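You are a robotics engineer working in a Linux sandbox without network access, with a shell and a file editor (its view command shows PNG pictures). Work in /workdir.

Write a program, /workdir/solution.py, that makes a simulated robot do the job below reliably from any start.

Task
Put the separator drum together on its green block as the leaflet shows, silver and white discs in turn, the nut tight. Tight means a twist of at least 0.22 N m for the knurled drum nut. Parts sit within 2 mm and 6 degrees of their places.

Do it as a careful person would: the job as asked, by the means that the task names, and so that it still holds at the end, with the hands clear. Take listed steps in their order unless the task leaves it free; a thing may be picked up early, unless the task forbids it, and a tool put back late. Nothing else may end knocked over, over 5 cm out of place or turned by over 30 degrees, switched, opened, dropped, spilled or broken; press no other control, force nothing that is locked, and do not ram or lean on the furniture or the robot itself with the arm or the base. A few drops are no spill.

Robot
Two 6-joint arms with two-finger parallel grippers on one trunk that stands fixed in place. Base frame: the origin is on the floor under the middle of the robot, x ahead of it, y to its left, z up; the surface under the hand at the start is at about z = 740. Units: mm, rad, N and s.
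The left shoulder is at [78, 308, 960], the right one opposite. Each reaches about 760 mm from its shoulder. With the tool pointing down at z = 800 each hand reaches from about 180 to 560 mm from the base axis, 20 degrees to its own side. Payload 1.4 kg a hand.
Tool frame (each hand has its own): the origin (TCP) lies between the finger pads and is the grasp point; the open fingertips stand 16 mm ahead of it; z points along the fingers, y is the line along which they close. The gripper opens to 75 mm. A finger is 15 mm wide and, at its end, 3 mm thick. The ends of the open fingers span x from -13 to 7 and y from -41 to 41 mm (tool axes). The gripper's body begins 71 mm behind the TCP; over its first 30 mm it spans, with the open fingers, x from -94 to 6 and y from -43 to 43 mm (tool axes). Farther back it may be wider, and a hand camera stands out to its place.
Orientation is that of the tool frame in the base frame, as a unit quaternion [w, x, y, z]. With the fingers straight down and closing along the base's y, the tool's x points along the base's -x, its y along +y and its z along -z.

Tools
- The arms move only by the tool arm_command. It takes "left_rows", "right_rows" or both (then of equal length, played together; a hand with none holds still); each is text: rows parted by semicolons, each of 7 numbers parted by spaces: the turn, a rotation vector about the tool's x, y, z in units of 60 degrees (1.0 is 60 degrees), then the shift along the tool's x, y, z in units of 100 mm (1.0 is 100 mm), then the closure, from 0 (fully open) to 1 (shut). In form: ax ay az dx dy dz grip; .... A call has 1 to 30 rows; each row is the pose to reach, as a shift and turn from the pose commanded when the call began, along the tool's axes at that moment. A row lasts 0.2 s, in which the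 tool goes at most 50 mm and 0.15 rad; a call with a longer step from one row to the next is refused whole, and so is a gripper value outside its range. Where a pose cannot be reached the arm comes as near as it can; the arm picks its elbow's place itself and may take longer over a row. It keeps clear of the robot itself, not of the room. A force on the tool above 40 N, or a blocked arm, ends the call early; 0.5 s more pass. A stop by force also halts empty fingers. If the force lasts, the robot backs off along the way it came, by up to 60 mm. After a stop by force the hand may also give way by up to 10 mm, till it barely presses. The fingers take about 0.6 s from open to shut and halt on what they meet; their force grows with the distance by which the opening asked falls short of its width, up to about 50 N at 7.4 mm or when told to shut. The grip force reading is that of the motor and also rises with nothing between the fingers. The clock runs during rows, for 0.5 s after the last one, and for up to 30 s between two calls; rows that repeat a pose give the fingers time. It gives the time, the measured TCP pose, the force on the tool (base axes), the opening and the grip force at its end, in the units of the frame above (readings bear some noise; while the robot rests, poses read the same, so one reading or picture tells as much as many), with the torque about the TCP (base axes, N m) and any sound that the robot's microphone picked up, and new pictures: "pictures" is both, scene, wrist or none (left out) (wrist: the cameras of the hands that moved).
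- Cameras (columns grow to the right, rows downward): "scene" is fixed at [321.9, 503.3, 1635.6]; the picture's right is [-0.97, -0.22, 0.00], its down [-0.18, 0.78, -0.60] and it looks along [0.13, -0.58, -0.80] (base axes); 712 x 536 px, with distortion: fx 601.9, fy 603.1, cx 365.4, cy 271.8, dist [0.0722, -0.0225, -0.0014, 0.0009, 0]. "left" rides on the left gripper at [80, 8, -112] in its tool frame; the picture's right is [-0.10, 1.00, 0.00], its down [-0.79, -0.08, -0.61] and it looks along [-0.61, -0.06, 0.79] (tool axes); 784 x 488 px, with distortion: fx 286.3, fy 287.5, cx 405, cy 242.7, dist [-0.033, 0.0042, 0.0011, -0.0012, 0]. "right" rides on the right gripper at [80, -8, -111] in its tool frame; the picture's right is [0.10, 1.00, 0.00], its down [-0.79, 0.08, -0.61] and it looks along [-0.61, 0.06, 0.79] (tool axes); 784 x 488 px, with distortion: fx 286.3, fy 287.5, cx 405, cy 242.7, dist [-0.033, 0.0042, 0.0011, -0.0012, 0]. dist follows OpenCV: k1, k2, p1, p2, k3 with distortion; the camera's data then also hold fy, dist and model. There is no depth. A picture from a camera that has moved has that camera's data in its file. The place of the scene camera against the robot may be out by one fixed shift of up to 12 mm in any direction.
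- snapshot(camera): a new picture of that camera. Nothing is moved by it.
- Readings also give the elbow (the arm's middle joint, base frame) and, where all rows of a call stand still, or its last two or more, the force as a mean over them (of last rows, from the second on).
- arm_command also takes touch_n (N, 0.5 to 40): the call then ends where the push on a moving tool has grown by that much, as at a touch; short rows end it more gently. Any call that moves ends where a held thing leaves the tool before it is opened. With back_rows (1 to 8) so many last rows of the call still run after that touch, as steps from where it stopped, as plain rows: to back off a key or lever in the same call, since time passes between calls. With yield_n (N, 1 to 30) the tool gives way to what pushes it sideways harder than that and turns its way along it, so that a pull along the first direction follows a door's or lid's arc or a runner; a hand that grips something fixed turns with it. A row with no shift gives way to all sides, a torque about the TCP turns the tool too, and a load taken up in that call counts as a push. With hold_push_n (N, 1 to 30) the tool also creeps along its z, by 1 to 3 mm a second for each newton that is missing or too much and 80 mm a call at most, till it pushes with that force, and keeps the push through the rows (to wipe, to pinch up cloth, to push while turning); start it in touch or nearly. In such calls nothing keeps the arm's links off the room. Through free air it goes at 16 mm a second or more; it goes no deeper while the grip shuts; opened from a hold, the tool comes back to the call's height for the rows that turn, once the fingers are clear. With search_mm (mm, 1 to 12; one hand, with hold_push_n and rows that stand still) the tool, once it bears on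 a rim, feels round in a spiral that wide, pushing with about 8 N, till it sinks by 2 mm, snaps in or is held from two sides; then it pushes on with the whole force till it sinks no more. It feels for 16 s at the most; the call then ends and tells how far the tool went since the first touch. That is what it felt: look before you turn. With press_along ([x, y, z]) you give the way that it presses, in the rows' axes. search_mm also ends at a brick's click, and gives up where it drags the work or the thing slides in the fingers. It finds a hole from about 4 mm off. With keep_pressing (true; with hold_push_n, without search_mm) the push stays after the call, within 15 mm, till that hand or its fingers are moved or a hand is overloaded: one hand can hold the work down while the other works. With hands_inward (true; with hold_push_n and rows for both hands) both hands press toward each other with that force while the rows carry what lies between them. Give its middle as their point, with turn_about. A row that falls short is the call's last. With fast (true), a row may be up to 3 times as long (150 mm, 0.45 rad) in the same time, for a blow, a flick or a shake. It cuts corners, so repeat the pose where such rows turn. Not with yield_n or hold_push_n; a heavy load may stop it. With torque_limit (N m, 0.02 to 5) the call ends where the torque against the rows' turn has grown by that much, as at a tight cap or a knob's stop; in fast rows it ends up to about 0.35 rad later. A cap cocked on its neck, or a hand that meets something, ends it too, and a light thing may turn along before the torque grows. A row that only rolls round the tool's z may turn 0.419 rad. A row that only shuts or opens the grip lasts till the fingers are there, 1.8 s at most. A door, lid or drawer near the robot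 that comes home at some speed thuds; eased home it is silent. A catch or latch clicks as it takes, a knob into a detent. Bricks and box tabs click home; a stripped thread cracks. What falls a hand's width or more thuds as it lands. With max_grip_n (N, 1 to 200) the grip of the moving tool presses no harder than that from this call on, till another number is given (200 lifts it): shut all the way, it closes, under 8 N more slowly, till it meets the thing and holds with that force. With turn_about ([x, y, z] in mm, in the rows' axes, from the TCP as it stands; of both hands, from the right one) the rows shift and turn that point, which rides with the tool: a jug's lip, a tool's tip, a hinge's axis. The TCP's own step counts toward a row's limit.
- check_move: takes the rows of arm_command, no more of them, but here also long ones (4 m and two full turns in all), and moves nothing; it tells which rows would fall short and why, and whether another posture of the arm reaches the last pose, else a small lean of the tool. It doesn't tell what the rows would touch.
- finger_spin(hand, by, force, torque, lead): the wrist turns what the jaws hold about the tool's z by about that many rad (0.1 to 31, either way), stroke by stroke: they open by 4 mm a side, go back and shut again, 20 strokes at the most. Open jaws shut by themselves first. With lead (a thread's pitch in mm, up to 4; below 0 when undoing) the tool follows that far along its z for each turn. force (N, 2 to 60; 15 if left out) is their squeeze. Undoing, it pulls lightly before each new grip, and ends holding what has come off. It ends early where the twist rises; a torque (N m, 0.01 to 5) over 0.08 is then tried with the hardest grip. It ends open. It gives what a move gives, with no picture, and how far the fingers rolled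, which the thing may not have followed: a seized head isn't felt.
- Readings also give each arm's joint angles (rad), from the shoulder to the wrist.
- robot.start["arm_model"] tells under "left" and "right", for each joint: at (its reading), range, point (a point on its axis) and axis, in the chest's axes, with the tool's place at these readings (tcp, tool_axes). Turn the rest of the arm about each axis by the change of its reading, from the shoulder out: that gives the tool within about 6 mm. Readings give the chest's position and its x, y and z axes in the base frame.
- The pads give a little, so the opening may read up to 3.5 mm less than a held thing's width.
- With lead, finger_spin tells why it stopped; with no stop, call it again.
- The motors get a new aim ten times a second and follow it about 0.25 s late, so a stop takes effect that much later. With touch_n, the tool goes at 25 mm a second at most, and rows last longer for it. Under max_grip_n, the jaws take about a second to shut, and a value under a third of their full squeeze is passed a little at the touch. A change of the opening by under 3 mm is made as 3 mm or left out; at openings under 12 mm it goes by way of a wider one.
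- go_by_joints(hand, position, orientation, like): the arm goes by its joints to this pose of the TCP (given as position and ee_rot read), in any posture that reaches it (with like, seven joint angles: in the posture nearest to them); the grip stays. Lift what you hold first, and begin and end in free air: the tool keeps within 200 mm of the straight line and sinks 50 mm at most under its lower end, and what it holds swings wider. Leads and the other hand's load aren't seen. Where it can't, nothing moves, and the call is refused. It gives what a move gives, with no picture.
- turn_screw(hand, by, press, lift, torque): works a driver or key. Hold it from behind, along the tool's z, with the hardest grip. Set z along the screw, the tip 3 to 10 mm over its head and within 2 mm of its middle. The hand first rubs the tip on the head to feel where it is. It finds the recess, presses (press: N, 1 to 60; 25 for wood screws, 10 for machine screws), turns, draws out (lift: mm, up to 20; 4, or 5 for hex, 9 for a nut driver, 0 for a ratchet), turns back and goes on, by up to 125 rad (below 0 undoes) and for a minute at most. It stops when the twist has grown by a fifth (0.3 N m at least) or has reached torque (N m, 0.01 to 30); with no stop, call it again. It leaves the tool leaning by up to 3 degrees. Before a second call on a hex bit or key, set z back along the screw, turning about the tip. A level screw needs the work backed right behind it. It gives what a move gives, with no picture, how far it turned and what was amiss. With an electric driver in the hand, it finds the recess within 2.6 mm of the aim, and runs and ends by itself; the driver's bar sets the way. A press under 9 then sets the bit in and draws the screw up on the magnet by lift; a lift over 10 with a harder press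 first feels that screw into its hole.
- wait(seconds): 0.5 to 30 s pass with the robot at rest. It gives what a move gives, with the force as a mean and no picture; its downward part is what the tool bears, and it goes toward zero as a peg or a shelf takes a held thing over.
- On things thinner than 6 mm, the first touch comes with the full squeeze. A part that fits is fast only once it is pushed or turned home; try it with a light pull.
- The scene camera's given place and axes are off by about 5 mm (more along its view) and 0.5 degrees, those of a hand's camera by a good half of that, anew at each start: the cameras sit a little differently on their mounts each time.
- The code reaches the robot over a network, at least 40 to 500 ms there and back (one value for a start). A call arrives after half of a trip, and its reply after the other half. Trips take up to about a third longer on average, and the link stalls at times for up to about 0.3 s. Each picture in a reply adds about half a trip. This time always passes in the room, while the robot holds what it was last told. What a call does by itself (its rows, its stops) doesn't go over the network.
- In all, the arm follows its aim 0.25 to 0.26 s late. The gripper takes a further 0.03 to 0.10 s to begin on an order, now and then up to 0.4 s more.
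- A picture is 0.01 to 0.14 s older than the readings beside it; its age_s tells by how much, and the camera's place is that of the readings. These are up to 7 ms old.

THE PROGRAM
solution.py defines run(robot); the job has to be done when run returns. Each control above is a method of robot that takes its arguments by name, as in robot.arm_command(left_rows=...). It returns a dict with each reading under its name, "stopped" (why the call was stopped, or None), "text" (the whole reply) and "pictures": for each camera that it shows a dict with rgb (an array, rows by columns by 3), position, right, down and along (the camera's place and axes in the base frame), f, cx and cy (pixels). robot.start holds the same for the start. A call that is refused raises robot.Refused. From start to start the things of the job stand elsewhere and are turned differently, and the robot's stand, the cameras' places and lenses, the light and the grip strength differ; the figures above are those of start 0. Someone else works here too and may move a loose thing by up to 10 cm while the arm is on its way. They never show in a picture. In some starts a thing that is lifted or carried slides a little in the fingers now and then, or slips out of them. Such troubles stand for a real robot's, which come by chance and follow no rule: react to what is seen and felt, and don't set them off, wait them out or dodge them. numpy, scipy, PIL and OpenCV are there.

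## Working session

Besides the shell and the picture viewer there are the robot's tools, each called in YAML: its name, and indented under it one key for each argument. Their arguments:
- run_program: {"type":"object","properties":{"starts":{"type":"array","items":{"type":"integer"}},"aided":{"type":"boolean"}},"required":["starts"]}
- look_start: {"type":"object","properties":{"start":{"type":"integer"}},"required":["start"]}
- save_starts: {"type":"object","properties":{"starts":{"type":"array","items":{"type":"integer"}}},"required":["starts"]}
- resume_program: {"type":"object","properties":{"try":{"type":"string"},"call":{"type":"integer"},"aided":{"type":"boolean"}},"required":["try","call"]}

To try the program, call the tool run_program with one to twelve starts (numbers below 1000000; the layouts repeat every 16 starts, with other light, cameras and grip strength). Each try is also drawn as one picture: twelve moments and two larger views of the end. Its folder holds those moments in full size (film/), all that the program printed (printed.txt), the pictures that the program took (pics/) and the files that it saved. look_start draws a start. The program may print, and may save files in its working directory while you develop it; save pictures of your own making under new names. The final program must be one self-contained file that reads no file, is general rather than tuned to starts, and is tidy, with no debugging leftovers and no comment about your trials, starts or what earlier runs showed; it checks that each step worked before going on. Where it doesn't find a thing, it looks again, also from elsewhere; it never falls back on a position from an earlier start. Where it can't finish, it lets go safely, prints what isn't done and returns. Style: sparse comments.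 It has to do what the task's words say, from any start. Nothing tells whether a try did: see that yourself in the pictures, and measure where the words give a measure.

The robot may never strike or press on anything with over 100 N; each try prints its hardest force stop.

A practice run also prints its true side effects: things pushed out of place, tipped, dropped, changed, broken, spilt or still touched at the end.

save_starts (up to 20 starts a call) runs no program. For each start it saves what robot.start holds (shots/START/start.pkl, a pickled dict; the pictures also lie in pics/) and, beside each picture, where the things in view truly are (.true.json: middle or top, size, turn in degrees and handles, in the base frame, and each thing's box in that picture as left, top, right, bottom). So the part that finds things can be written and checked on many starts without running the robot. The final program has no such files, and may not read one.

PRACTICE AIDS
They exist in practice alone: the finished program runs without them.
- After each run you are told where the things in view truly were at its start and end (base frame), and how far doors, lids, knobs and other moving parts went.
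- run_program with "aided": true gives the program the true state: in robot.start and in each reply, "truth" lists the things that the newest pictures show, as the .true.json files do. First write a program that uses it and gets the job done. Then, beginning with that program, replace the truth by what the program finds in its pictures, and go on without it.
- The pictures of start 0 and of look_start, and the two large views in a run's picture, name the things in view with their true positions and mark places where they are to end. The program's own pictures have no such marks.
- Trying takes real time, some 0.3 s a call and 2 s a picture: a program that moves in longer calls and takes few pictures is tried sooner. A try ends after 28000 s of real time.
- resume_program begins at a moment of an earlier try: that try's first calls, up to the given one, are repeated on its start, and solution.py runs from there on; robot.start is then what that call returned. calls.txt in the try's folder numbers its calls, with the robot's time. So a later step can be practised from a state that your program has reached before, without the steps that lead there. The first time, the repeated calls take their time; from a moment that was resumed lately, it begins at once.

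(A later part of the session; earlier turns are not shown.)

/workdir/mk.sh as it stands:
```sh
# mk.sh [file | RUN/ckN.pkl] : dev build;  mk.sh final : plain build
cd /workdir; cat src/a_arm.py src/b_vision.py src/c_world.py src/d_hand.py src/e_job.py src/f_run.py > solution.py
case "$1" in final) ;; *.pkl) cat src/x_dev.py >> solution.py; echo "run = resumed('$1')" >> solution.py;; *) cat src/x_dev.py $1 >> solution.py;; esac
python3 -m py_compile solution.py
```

```bash
cd /workdir && sed -n 1,330p src/e_job.py
```

```text
# ---------------------------------------------------------------- handling

# low: the fingertips' height on the part; aside: their distance from its axis; gape: the opening on the way there
Grip = namedtuple("Grip", "low aside width gape squeeze pitches")
PITCHES = (20, 15, 25, 30, 35, 40, 45)
GRIPS = {BOTTOM: Grip(38, 0, 12.4, 55, 200, PITCHES[3:]), RING: Grip(2.3, 27.5, 4, 16, 20, PITCHES[2:]),
         HOLDER: Grip(24, 0, 18, 55, 25, PITCHES), DISC: Grip(-6, 0, 48, 70, 25, PITCHES),
         CONE: Grip(-6, 0, 48, 70, 25, PITCHES), COVER: Grip(14, 0, 59, 75, 40, PITCHES),
         NUT: Grip(3.5, 0, 34, 56, 30, PITCHES)}
CLEAR = 868.0
BENT = 0.9  # with a straighter elbow the arm no longer follows fine moves
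CORNER = TIP + [6.5, 0, 0]
STATIONS = [("right", 400, -270, 20), ("left", 400, 230, 20), ("right", 420, -80, 20), ("left", 420, 60, 20),
            ("right", 480, -170, 25), ("right", 340, -400, 15), ("left", 340, 380, 15), ("right", 480, -370, 25),
            ("left", 480, 330, 25), ("right", 300, -170, 5), ("left", 300, 130, 5)]


def hand_at(point, heading, pitch, local=TIP):
    """The hand's pose with a point of its own, the middle between its fingertips, at the point."""
    R = tool_axes(heading, pitch)
    return Pose(R, point - R @ local)


def grasp_pose(kind, pose, heading, pitch, rise=0.0):
    """The hand's pose on a part at the pose, or by rise over it; a disc off its peg is taken with the fingers' corners."""
    grip, lean = GRIPS[kind], rot(np.cross(UP, pose.R[:, 2]))
    if grip.low < 0 and pose.p[2] < BOARD + 7:
        return Pose(lean, pose.p) @ hand_at(turn(heading) @ [-2.5, 0, rise - 0.5], heading, pitch, CORNER)
    return Pose(lean, pose.p) @ hand_at(turn(heading) @ [0, -grip.aside, grip.low + rise], heading, pitch)


def carrying(arm, point, heading):
    """The hand's pose that holds its part upright with its base at the point."""
    axis = arm.held.local.R[:, 2]
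    side = unit(np.array([0, 1, 0]) - axis * axis[1])
    R = turn(heading) @ np.array([np.cross(side, axis), side, axis])
    return Pose(R, point - R @ arm.held.local.p)


def raised(arm):
    """The hand's pose, lifted till it and its part pass over everything."""
    return arm.pose + UP * headroom(arm, arm.pose)


def headroom(arm, pose):
    lowest = pose.out(TIP)[2] - 3
    return max(0, CLEAR - (min(lowest, (pose @ arm.held.local).p[2]) if arm.held else lowest))


def hand_points(opening):
    camera = np.array([(x, y, z) for x in (64, 96) for y in (-24, 0, 24) for z in (-96, -128)], float)
    body = np.array([(x, y, -71) for x in (6, -44, -94) for y in (-46, -15, 15, 46)], float)
    return np.vstack([*hand_hulls(opening)[:-1], camera, body])


def cheapest(options, effort):
    """Of options (cost, ...), the one for which cost and effort add up to least, or None."""
    best, least = None, np.inf
    for cost, *option in sorted(options, key=lambda option: option[0]):
        if cost < least and (cost := cost + effort(*option)) < least:
            best, least = option, cost
    return best


class Hands:
    """Looks for parts, takes them and brings them onto a base."""

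    def __init__(self, robot):
        self.world = World()
        self.arms = {side: Arm(robot, side, self.world.belief) for side in ("right", "left")}
        self.missed = []

    def other(self, arm):
        return self.arms["left" if arm.side == "right" else "right"]

    def look(self, arm, *focus):
        arm.send([arm.aim], pictures="wrist")
        self.other(arm).read(arm.reply)
        self.check_grips()
        held = [each.held for each in self.arms.values() if each.held]
        for thing in self.world.things:
            if not thing.fitted:
                thing.loosen([0.15, 0.05, 0.15, 0.003, 0.008, 0.003] if thing in held else [0.1, 0.1, 0, 0, 0, 0.001])
        self.world.belief.loosen(arm.index[12:18], np.full(6, 0.0005))
        view = arm.view(arm.reply["pictures"][arm.side])
        view.blank(self.other(arm).hulls(), 5)
        self.world.observe(view, arm.lens, [*held, *focus])
        self.check_grips()
        return view

    def check_grips(self):
        for arm in self.arms.values():
            part, grip = arm.held, arm.held and GRIPS[arm.held.kind]
            if part and arm.opening < max(0.4 * grip.width, 0 if part.seen else grip.width - 5):
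                arm.held = None
                self.world.forget(part)
                arm.set_opening(grip.gape)
                raise Trouble(f"the {part.name} is not in the fingers")

    def confirm(self, arm, *things):
        """Looks at things, and gives up their place if neither they nor what they stand on or bear is there.

        What was missed at a place and then found there after all is merely hard to see from here.
        """
        root = things[0].root
        self.look(arm, root, *things)
        dim = any(kind is root.kind and norm(place - root.pose.p) < 10 for kind, place in self.missed)
        if not dim and not any(each.seen for each in [root, *self.world.riders(root)]):
            self.missed.append((root.kind, root.pose.p))
            self.world.doubt(root.kind)
            raise Trouble(f"the {root.name} is not where it was")

    def viewpoints(self, thing):
        """Poses from which to look for a thing: round its last place first, then all over the table."""
        if thing.pose.p.any():
            for back, pitch in ((70, 20), (20, 10), (130, 25)):
                for arm in sorted(self.arms.values(), key=lambda arm: norm(thing.pose.p - arm.chain.points[0])):
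                    heading = arm.heading(thing.pose.p)
                    yield arm, hand_at(np.r_[thing.pose.p[:2], 880] - turn(heading) @ [back, 0, 0], heading, pitch)
        for side, x, y, pitch in STATIONS:
            place = np.array([x, y, 905.0])
            yield self.arms[side], hand_at(place, 0.5 * self.arms[side].heading(place), pitch)

    def find(self, kind):
        """Makes sure that all things of a kind are found."""
        for again in (False, True):
            for arm, pose in self.viewpoints((self.world.missing(kind) or self.world.parts[kind])[0]):
                if not self.world.missing(kind):
                    return
                if arm.held or arm.solve(pose) is None or norm((pose.p - arm.chain.points[0])[:2]) < 235:
                    continue
                with suppress(Shortfall):
                    self.travel(arm, pose, FULLY_OPEN)
                    view = self.look(arm)
                    for each in filter(self.world.missing, KINDS):
                        self.world.discover(view, arm.lens, each, again or self.world.missing(each)[0].pose.p.any())
        if self.world.missing(kind):
            self.world.doubt(*KINDS[1:])
            raise Trouble(f"a {kind.name} is nowhere to be seen")

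    def park(self, arm):
        place = np.array([310, 390 if arm.side == "left" else -390, 930.0])
        if norm(arm.pose.out(TIP) - place) > 30:
            arm.move(raised(arm), hand_at(place, arm.heading(place), 10), speed=40)

    def travel(self, arm, goal, opening=None, beside=False):
        """Goes up, across and down to the goal; the other hand makes way unless it is to stay beside."""
        other, way = self.other(arm), goal.p - arm.pose.p
        nearest = arm.pose.p + way * np.clip((other.pose.p - arm.pose.p) @ way / (way @ way + 1), 0, 1)
        if not beside and norm(other.pose.p - nearest) < 260:
            self.park(other)
        over = goal + UP * headroom(arm, goal)
        if opening and abs(opening - arm.opening) > 3:
            arm.move(raised(arm), speed=25)
            arm.set_opening(opening)
        arm.move(raised(arm), over, goal, speed=25 if arm.held else 40)

    def effort(self, arm, pose, opening, own=None):
        """What a pose costs in reach and nearness to things other than own and what that bears."""
        postures = [arm.solve(pose + UP * rise, 0.08) for rise in (0, headroom(arm, pose))]
        if any(joints is None for joints in postures):
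            return np.inf
        stretch = sum(max(0, BENT - joints[2]) for joints in postures)
        points, gap = pose.out(hand_points(opening)), 10.0
        for thing in self.world.things:
            if thing.root is not own and thing is not arm.held:
                local = thing.pose.into(points)
                radius = np.where((thing.kind is BOTTOM) & (local[:, 2] > 30), 7, thing.shape.radius)
                gap = min(gap, np.maximum(norm(local[:, :2]) - radius, local[:, 2] - thing.shape.height).min())
        return 4 * (10 - gap) + 50 * stretch + norm(pose.p - arm.chain.points[0]) / 20

    def watch(self, arm, place, nearest, beside=False):
        """Brings the hand's camera almost level with a place, if there is room."""
        facing = arm.heading(place)
        post = cheapest([(back / 5 + abs(swing) + rise, hand_at(place + turn(facing + swing) @ [-back, 0, rise], facing + swing, 48))
                         for back in nearest + np.array([0, 20, 45, 75]) for swing in (0, 15, -15) for rise in (3, 18)],
                        lambda pose: self.effort(arm, pose, FULLY_OPEN))
        if post:
            self.travel(arm, post[0], FULLY_OPEN, beside)
        return post is not None

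    def plan(self, things, onward):
        """One of the things, and the arm, heading and pitch to take it with; onward prices what follows."""
        def effort(thing, arm, heading, pitch):
            pose = grasp_pose(thing.kind, thing.pose, heading, pitch)
            cost = self.effort(arm, pose, grip.gape, thing.root)
            return cost + onward(arm, heading, pitch) if cost < np.inf else cost

        grip = GRIPS[things[0].kind]
        best = cheapest([(3 * rank + abs(swing) / 6, thing, arm, arm.heading(thing.pose.p) + swing, pitch)
                         for thing in things for arm in self.arms.values() for rank, pitch in enumerate(grip.pitches)
                         for swing in (0, 15, -15, 30, -30, 50, -50, 70, -70)], effort)
        if not best:
            self.world.doubt(things[0].kind)
            raise Trouble(f"the {things[0].name} is out of reach")
        return best

    def approach(self, arm, thing, heading, pitch):
        grip = GRIPS[thing.kind]
        self.travel(arm, grasp_pose(thing.kind, thing.pose, heading, pitch, max(thing.shape.height - grip.low + 14, 38)), grip.gape)
        self.confirm(arm, thing)
        arm.move(grasp_pose(thing.kind, thing.pose, heading, pitch, 12), speed=12)
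        self.confirm(arm, thing)

    def take(self, arm, thing, heading, pitch):
        grip, goal = GRIPS[thing.kind], grasp_pose(thing.kind, thing.pose, heading, pitch)
        arm.move(goal, speed=6)
        arm.dip(TIP, goal.out(TIP)[2], 1.0 if thing.kind is RING else 2.5)
        arm.set_opening(0, grip.squeeze)
        thing.home, arm.held = thing.home if thing.fitted else (thing.pose.p, heading), thing
        thing.hand_to(arm)
        thing.excess.reset()
        thing.local.p[1] = grip.aside
        thing.loosen([1, 1, 1, 0.03, 0.05, 0.03])
        self.check_grips()
        arm.move(arm.pose + UP * 30, speed=8)
        self.look(arm)
        arm.move(raised(arm), speed=25)
        self.look(arm)

    def line_up(self, arm, base, pose_at, local, target, within, gap):
        """Hovers so that the shoulder alone would bring a point of the hand to the target; all three are functions."""
        placed = False
        for _ in range(5):
            miss = arm.miss(local(), target())
            if not placed or miss > 3.5 or not -3 < arm.pose.out(local())[2] - target()[2] - gap < 6:
                arc = about(arm.J, target() - arm.pose.p)[:3, 1]
                arm.move(pose_at(target() + arc / arc[2] * gap), speed=10)
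                placed, miss = True, arm.miss(local(), target())
            elif miss < 1.3 * within:
                break
            if miss < 3.5:
                arm.trim(local(), target(), within)
            self.confirm(arm, base)

    def descend(self, arm, base, heading, mouth, spot, within, depth=0.0):
        """Lines a point on the held part's axis up with a spot of the base; tells whether it sank by depth past that."""
        part = arm.held
        self.line_up(arm, base, lambda point: carrying(arm, point - UP * mouth, heading),
                     lambda: part.local.out(UP * mouth), lambda: base.pose.out(spot), within, max(depth, 5))
        level = base.pose.out(spot)[2] - depth
        if not arm.dip(part.local.out(UP * mouth), level - 1, 2.5) and depth:
            arm.shake(0.04)
        return part.pose.out(UP * mouth)[2] < level + 1.5

    def enter(self, arm, base, heading, mouth, post, within, depth, twists=(0,)):
        """Puts the held part's mouth over a post of the base, trying round about where it bears on the rim."""
        tries = [(0, 0, twist) for twist in twists] + [(1.5, angle, 0) for angle in (180, 0, 120, 300, 60, 240)]
        for aside, angle, twist in tries:
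            spot = turn(heading + angle - base.pose.yaw) @ [aside, 0, post]
            if self.descend(arm, base, heading + twist, mouth, spot, within, depth):
                return
            arm.held.loosen([0.7, 0.3, 0.7, 0.01, 0.03, 0.01])
            base.loosen([0.5, 0.5, 0.05, 0.005 * base.fitted, 0.005 * base.fitted, 0])
        raise Trouble(f"the {arm.held.name} does not go on")

    def lower(self, arm, base, heading, height):
        """Lets the held part down the base's axis to the height, shaking it where it sticks."""
        part, shaken = arm.held, 0
        while (left := base.pose.into(part.pose.p)[2] - height) > 2 and shaken < 3:
            step = min(left, 20)
            arm.move(carrying(arm, base.pose.out(UP * (height + left - step)), heading), speed=8)
            if base.pose.into(part.pose.p)[2] - height > max(2, left - 0.5 * step):
                arm.shake(0.04)
                shaken += 1

    def let_go(self, arm):
        arm.relax()
        arm.set_opening(1.3 * GRIPS[arm.held.kind].width + 4)
        part, arm.held = arm.held, None
        return part

    def put_back(self, arm):
        part, (place, heading) = arm.held, arm.held.home
        self.travel(arm, carrying(arm, place + UP * 25, heading))
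        self.look(arm)
        arm.move(carrying(arm, place, heading), speed=6)
        arm.dip(part.local.p, place[2], 1.0)
        self.let_go(arm).hand_to(None)
        part.loosen([1.5, 1.5, 1.5, 0.03, 0.03, 0.01])
        arm.move(raised(arm), speed=15)


# ---------------------------------------------------------------- the job

RIM, SOCKET, SPINDLE, TUBE, OVERHEAD = 24.0, 16.4, 88.7, 67.3, 112.0
SEATS = {BOTTOM: SOCKET, RING: 14.1, HOLDER: 17.0, DISC: 20.0, CONE: 48.0, COVER: 17.9, NUT: 76.0}
# a part's height mouth has to pass the drum's height post, aimed to within, and go on by depth; it is let go over its seat by drop
Fit = namedtuple("Fit", "mouth post within depth drop")
FITS = {HOLDER: Fit(0, SPINDLE, 0.45, 5, 0), DISC: Fit(10, TUBE, 0.8, 5, 6), CONE: Fit(10, TUBE, 0.8, 5, 6),
        COVER: Fit(25, 69, 0.8, 12, 1)}
COLOURS = ["silver", "white", "silver", "white", "silver", "white", "silver"]
DISC_STEP, THREAD, TIGHT = 4.0, 1.75, 0.4


def foot_scores(view, bottom):
    """For each degree of the foot's turn against the bottom's frame, how well its corners fit the picture."""
    scores = []
    for yaw in range(90):
        pose = (bottom.seen.pose if bottom.seen else bottom.pose) @ upright([0, 0, 0], yaw)
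        points, tangents, _ = view.outline(FOOT, pose, [(bottom.shape, pose)])
        offset, strength = view.edge_near(*view.trace(pose.out(points), tangents @ pose.R.T), 2)
        match, post = strength * np.exp(-(offset / 1.2) ** 2), np.abs(tangents[:, 2]) > 0.5
        scores.append(match[post].sum() / 15 + 0.5 * match[~post].sum() / max(len(match), 1))
    return gaussian_filter1d(scores, 1.5, mode="wrap")


class Job(Hands):
    def __init__(self, robot):
        super().__init__(robot)
        self.block, self.bottom, self.ring, self.cover, self.nut = (
            self.world.parts[kind][0] for kind in (BLOCK, BOTTOM, RING, COVER, NUT))
        self.foot_known, self.unseated, self.done = False, None, []

    def steps(self):
        discs = [(f"{colour} disc {i + 1}", self.fit_part, DISC, i) for i, colour in enumerate(COLOURS)]
        return [("drum bottom", self.fit_bottom), ("sealing ring", self.fit_ring), ("disc holder", self.fit_part, HOLDER),
                *discs, ("red cone", self.fit_part, CONE), ("drum cover", self.fit_part, COVER),
                ("drum nut", self.start_nut), ("tightening", self.tighten_nut)]

    def assemble(self):
        with suppress(Trouble):
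            for kind in KINDS:
                self.find(kind)
        for name, step, *details in self.steps():
            if name not in self.done:
                self.missed.clear()
                self.persist(step, details)
```

```bash
cd /workdir && sed -n 331,660p src/e_job.py; cat src/f_run.py
```

```text
                self.done.append(name)

    def persist(self, step, details):
        """Each step takes up its work from wherever a trouble has left it."""
        troubles = []
        while True:
            try:
                self.check_grips()
                self.find(BLOCK)
                return step(*details)
            except Trouble as trouble:
                print(trouble)
                troubles.append(str(trouble))
                if troubles.count(troubles[-1]) == 4 or len(troubles) == 12:
                    raise

    def finish(self):
        for arm in self.arms.values():
            for _ in range(3):
                with suppress(Trouble):
                    if arm.held:
                        self.put_back(arm)
                    self.park(arm)
                    break

    def stance(self, arm, pose_for, opening):
        """The best heading at the drum for the hand's pose, a function of it, and its cost."""
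        straight = arm.heading(self.block.pose.p)
        return min((self.effort(arm, pose_for(straight + swing), opening, self.block) + abs(swing) / 6, straight + swing)
                   for swing in (0, 20, -20))

    def fetch(self, kind, seat, choose=None, onward=None):
        """The arm that holds a part of the kind; one is taken if none does."""
        for arm in self.arms.values():
            if arm.held and arm.held.kind is kind:
                return arm

        @cache
        def at_drum(arm, pitch):
            return self.stance(arm, lambda heading: grasp_pose(kind, upright(seat), heading, pitch), GRIPS[kind].gape)[0]

        self.find(kind)
        if self.unseated and self.unseated.fitted:
            choose = lambda: [self.unseated]
        choose = choose or (lambda: self.world.parts[kind])
        if not choose():
            self.world.doubt(kind)
            raise Trouble(f"no {kind.name} has the right colour")
        thing, arm, heading, pitch = self.plan(choose(), onward or (lambda arm, _, pitch: at_drum(arm, pitch)))
        self.approach(arm, thing, heading, pitch)
        if thing not in choose():
            raise Trouble(f"this {thing.name} has the other colour")
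        self.unseated = None
        self.take(arm, thing, heading, pitch)
        return arm

    def bring(self, arm, base, seat, hover):
        """Carries the held part over the base; returns the heading in which it is to go on."""
        cost, heading = self.stance(arm, lambda heading: carrying(arm, base.pose.out(UP * seat), heading), arm.opening)
        if cost == np.inf:
            self.put_back(arm)
            raise Trouble("the drum is out of reach with this grip")
        self.travel(arm, carrying(arm, base.pose.out(UP * hover), heading))
        self.confirm(arm, base)
        return heading

    def assume(self, part, base, seat):
        self.unseated, part.found = part, True
        part.reset(base, upright(UP * seat, part.pose.yaw - base.pose.yaw), [0.7, 0.7, 2, 0.02, 0.02, 0.001])
        self.bottom.loosen([0.4, 0.4, 0.05, 0.002, 0.002, 0])

    def release(self, arm, base, seat):
        self.assume(self.let_go(arm), base, seat)
        arm.move(raised(arm), speed=15)

    def check_seat(self, arm, part, seat, play, slack=1.9):
        """Looks from above and, in doubt, from the side."""
        for again in (False, True):
            if again:
                part.loosen([1.5, 1.5, 3, 0.05, 0.05, 0])
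                self.watch(arm, part.pose.p + UP * (part.shape.height / 2 + 35), 60)
            self.confirm(arm, part)
            if part.seen and abs(part.local.p[2] - seat) < slack and norm(part.local.p[:2]) < 2 + play and part.local.tilt < 2 * slack:
                part.pin(upright(UP * seat, part.local.yaw), [play, play, 0.3 if slack < 2 else slack, 0.005, 0.005, 1])
                self.unseated = None
                return
        if self.unseated and (not part.seen or part.local.p[2] < seat - slack):
            self.world.forget(part)
        raise Trouble(f"the {part.name} is not seated")

    def landed(self, kind, base, seat, play, slack=1.9):
        """Whether a part that was lost over the drum lies in its place after all."""
        for part in self.world.missing(kind):
            if part.home and norm((part.pose.p - base.pose.p)[:2]) < 60:
                arm, pose = min(self.viewpoints(base), key=lambda post: self.effort(*post, FULLY_OPEN) == np.inf)
                self.travel(arm, pose, FULLY_OPEN)
                self.assume(part, base, seat)
                with suppress(Trouble):
                    self.check_seat(arm, part, seat, play, slack)
                    return True
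        return False

    # -- the bottom

    def read_foot(self, arm, heading):
        """The square foot shows only from the side, so the other hand watches while the bottom is turned."""
        watcher, bottom, place = self.other(arm), self.bottom, self.block.pose.p + UP * 85
        away = 1 if arm.side == "right" else -1
        arm.move(carrying(arm, place, heading))
        if not self.watch(watcher, place, 105, beside=True):
            raise Trouble("the foot cannot be seen")
        scores = np.zeros(90)
        for count, swing in enumerate((0, 15, 30, 22, 7, -8, -16)):
            if swing:
                arm.move(carrying(arm, place, heading + away * swing))
            scores += foot_scores(self.look(watcher), bottom)
            rivals = np.abs(wrap(np.arange(90) - scores.argmax(), 90)) > 8
            if count >= 3 and scores.max() > scores[rivals].max() + 0.45:
                break
        bottom.local = bottom.local @ upright([0, 0, 0], scores.argmax())
        self.foot_known = True
        self.park(watcher)

    def fit_bottom(self):
        block, bottom = self.block, self.bottom
        self.foot_known &= bottom.found
        if self.landed(BOTTOM, block, SOCKET, 0.8):
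            return

        def squared(arm, heading, pose_for):
            """The heading, nearest to straight, that turns the foot square to the socket, and its cost."""
            straight = arm.heading(block.pose.p)
            swing = wrap(heading + block.pose.yaw - bottom.pose.yaw - straight, 90)
            return min((self.effort(arm, pose_for(straight + s), 12, block) + abs(s) / 6, straight + s)
                       for s in (swing, swing - 90 * np.sign(swing)))

        def onward(arm, heading, pitch):
            def pose_for(heading):
                return grasp_pose(BOTTOM, upright(block.pose.out(UP * SOCKET)), heading, pitch)
            if self.foot_known:
                return squared(arm, heading, pose_for)[0]
            costs = [self.effort(arm, pose_for(arm.heading(block.pose.p) + swing), 12, block) for swing in (0, 45, -45)]
            return costs[0] + 10 * np.isinf(costs).sum()

        arm = self.fetch(BOTTOM, block.pose.out(UP * SOCKET), onward=onward)
        heading = self.bring(arm, block, SOCKET, 85)
        if not self.foot_known:
            self.read_foot(arm, heading)
        cost, heading = squared(arm, bearing(arm.pose.R[:, 1]) - 90, lambda h: carrying(arm, block.pose.out(UP * SOCKET), h))
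        if cost == np.inf:
            self.put_back(arm)
            raise Trouble("the foot cannot be turned square with this grip")
        arm.move(carrying(arm, block.pose.out(UP * 50), heading))
        self.confirm(arm, block)
        self.foot_known = False
        self.enter(arm, block, heading, 0, RIM, 0.45, 4, (0, 4, -4))
        self.lower(arm, block, heading, SOCKET - 1)
        self.release(arm, block, SOCKET)
        self.check_seat(arm, bottom, SOCKET, 0.8)

    # -- the ring

    def fit_ring(self):
        """The ring is held by its wall and let go a little off the middle, to be nudged home from that side."""
        ring, bottom = self.ring, self.bottom
        self.landed(RING, bottom, SEATS[RING], 3, 3)
        if not ring.fitted:
            arm = self.fetch(RING, bottom.pose.out(UP * SEATS[RING]))
            heading = self.bring(arm, bottom, SEATS[RING], OVERHEAD)
            aside = turn(heading) @ [0, -1.5, 0] @ bottom.pose.R
            arm.move(carrying(arm, bottom.pose.out(aside + UP * 36), heading), speed=12)
            self.look(arm, bottom)
            height = 18 + max(0, ring.pose.p[2] - arm.pose.out(CORNER)[2])
            self.descend(arm, bottom, heading, 0, aside + UP * height, 0.5)
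            self.release(arm, bottom, SEATS[RING])
            self.unseated = None
        self.centre_ring()

    def centre_ring(self):
        for _ in range(4):
            if self.ring_seated(0.9):
                return
            self.nudge_ring()
        if not self.ring_seated(1.7):
            raise Trouble("the sealing ring is not seated")

    def ring_seated(self, slack):
        """A ring that is off its middle rides on the boss, which lifts it and the cover."""
        ring, bottom = self.ring, self.bottom
        parts = [part for part in (ring, self.cover) if part.fitted]
        for part in parts:
            part.reset(bottom, upright(UP * (SEATS[part.kind] + 1)), [1.5, 1.5, 1.5, 0.03, 0.03, 0.001])
        bottom.loosen([0.7, 0.7, 0.1, 0.003, 0.003, 0])
        sightings = 0
        for arm in sorted(self.arms.values(), key=lambda arm: norm(arm.pose.p - bottom.pose.p)):
            if not self.cover.fitted and sightings and ring.seen and ring.seen.score > 0.42:
                break
            if self.watch(arm, bottom.pose.out(UP * (36 if self.cover.fitted else 60)), 60):
                self.confirm(arm, *parts)
                sightings += bool(parts[-1].seen)
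        if not sightings and not self.cover.fitted:
            self.world.forget(ring)
            raise Trouble("the sealing ring is not on the bottom")
        top = parts[-1].local
        if not sightings or top.p[2] > SEATS[parts[-1].kind] + slack or top.tilt > 1.9 * slack or norm(ring.local.p[:2]) > 2:
            return False
        for part in parts:
            part.pin(upright(UP * SEATS[part.kind]), [0.5, 0.5, 0.3, 0.005, 0.005, 1])
        return True

    def nudge_ring(self):
        """One finger pushes a bare ring's proud side in; with the cover on, both squeeze the two into line."""
        bottom, bare = self.bottom, not self.cover.fitted
        proud = max(((part.pose.p - bottom.pose.p) * [1, 1, 0] for part in (self.ring, self.cover) if part.fitted), key=norm)
        middle = max(-3.5, norm(proud) - 5.9) if bare else 0

        def target(heading):
            side = turn(heading) @ [0, 1, 0]
            return bottom.pose.out(UP * (15.9 if bare else 17)) + middle * side * np.sign(side @ proud) - turn(heading) @ [3, 0, 0]

        options = [(abs(swing) / 4 + pitch + abs(wrap(heading + 90 - bearing(proud), 180)), arm, heading, pitch)
                   for arm in self.arms.values() for pitch in (30, 35, 40, 45) for swing in range(-50, 51, 5)
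                   for heading in [arm.heading(bottom.pose.p) + swing] if pitch > 30 or not self.nut.fitted]
        best = cheapest(options, lambda arm, heading, pitch: self.effort(
            arm, hand_at(target(heading), heading, pitch, CORNER), FULLY_OPEN, self.block))
        if not best:
            raise Trouble("the sealing ring is out of reach")
        arm, heading, pitch = best
        self.travel(arm, hand_at(target(heading) + UP * 70, heading, pitch, CORNER), FULLY_OPEN)
        self.confirm(arm, bottom)
        self.line_up(arm, bottom, lambda point: hand_at(point, heading, pitch, CORNER), lambda: CORNER, lambda: target(heading), 0.8, 7)
        arm.dip(CORNER, target(heading)[2], 0.6)
        arm.set_opening(max(57 - 2 * middle, 60) if bare else 0, 35)
        arm.set_opening(FULLY_OPEN)
        arm.move(raised(arm), speed=15)

    # -- the stack

    def discs(self, index):
        """The loose discs of the colour that comes at this place in the stack."""
        def likeness(disc):
            return disc.pips[0] / (disc.pips[1] + 0.01) * (1 if COLOURS[index] == "silver" else -1)

        loose = sorted((disc for disc in self.world.parts[DISC] if not disc.fitted), key=likeness, reverse=True)
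        return [disc for disc in loose[:COLOURS[index:].count(COLOURS[index])] if likeness(disc) > -0.5]

    def fit_part(self, kind, index=0):
        bottom, seat, fit = self.bottom, SEATS[kind] + DISC_STEP * index, FITS[kind]
        if self.landed(kind, bottom, seat, 0.5):
            return
        arm = self.fetch(kind, bottom.pose.out(UP * seat), (lambda: self.discs(index)) if kind is DISC else None)
        part, heading = arm.held, self.bring(arm, bottom, seat, OVERHEAD)
        if fit.post < SPINDLE:
            self.lower(arm, bottom, heading, fit.post - fit.mouth + fit.depth + 9)
            self.look(arm, bottom)
        self.enter(arm, bottom, heading, fit.mouth, fit.post, fit.within, fit.depth)
        self.lower(arm, bottom, heading, seat + fit.drop)
        self.release(arm, bottom, seat)
        self.check_seat(arm, part, seat, 0.5)

    # -- the nut

    def start_nut(self):
        """The nut is let go just over the spindle, so that it finds the thread without jarring the drum."""
        nut, bottom = self.nut, self.bottom
        if self.landed(NUT, bottom, SPINDLE - 2, 1, 4):
            return
        arm = self.fetch(NUT, bottom.pose.out(UP * SEATS[NUT]))
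        heading = self.bring(arm, bottom, SEATS[NUT], OVERHEAD)
        self.descend(arm, bottom, heading, 0, UP * (SPINDLE + 2), 0.35)
        self.release(arm, bottom, SPINDLE - 2)
        self.cover.loosen([2, 2, 2, 0.05, 0.05, 0])
        self.check_seat(arm, nut, SPINDLE - 2, 1, 4)

    def tighten_nut(self):
        nut = self.nut
        self.centre_ring()

        def on_nut(heading):
            return grasp_pose(NUT, upright(self.bottom.pose.out(UP * nut.local.p[2])), heading, pitch, 0.5)

        options = [(pitch - swing, arm, pitch, swing) for arm in self.arms.values() for pitch in PITCHES[:1] + PITCHES[2:]
                   for swing in (45, 35, 25, 15)]
        best = cheapest(options, lambda arm, pitch, swing: max(self.effort(
            arm, grasp_pose(NUT, nut.pose, arm.heading(nut.pose.p) + s, pitch), 48, self.block) for s in (swing, -swing)))
        if not best:
            raise Trouble("the nut is out of reach")
        arm, pitch, swing = best
        straight = arm.heading(nut.pose.p)
        self.travel(arm, on_nut(straight) + UP * 25, 48)
        self.confirm(arm, nut)
        arm.move(on_nut(straight), speed=8)
        arm.move(on_nut(straight + swing), speed=45)
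        rows = int(swing / 3.7) + 1
        turning = straight + swing * np.r_[1 - (2 * np.arange(rows) + 1) / rows, -1]
        torques = []
        for stroke in range(int(9 * 180 / swing)):
            nut.local.p[2] -= THREAD * swing / 180
            arm.set_opening(0, 20, map(on_nut, turning))
            torques.append(arm.torque())
            stiff = torques[-1] > np.median(torques) + 0.1
            arm.set_opening(46, 200, map(on_nut, 2 * straight - turning))
            if stroke % 4 == 3 or stiff:
                nut.loosen([0.2, 0.2, 0.5, 0, 0, 0])
                self.confirm(arm, nut)
            if nut.local.p[2] < SEATS[NUT] + (2 if stiff else -0.5):
                break
        friction, twists = min(np.median(torques), 0.2), [0.0] * 4
        for _ in range(2):
            arm.move(on_nut(heading := straight + swing), speed=45)
            arm.set_opening(0)
            while sorted(twists)[-4] < TIGHT and heading > straight - swing:
                heading -= 2.5 if twists[-1] > 0.15 else 5
                arm.move(on_nut(heading), speed=5)
                twists.append(arm.torque() - friction)
            arm.relax()
            arm.set_opening(46)
            if sorted(twists)[-4] >= TIGHT:
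                break
        arm.move(raised(arm), speed=15)
        self.check_seat(arm, nut, SEATS[NUT], 0.5)
        if sorted(twists)[-4] < 0.7 * TIGHT:
            raise Trouble("the nut is not tight")


def run(robot):
    job = Job(robot)
    try:
        job.assemble()
        print("The drum is together and its nut is tight.")
    except Trouble:
        print("Not done:", ", ".join(name for name, *_ in job.steps() if name not in job.done))
    finally:
        job.finish()
```

```bash
cd /workdir && sh mk.sh final && wc solution.py && (python3 -m pyflakes solution.py 2>&1 | head); grep -n "open(\|truth\|pickle" solution.py; mkdir -p old/src_ctx9 && cp src/*.py old/src_ctx9/ && cp solution.py old/final_v1.py
```

```text
 1646  9727 81077 solution.py
python3.13: No module named pyflakes
```

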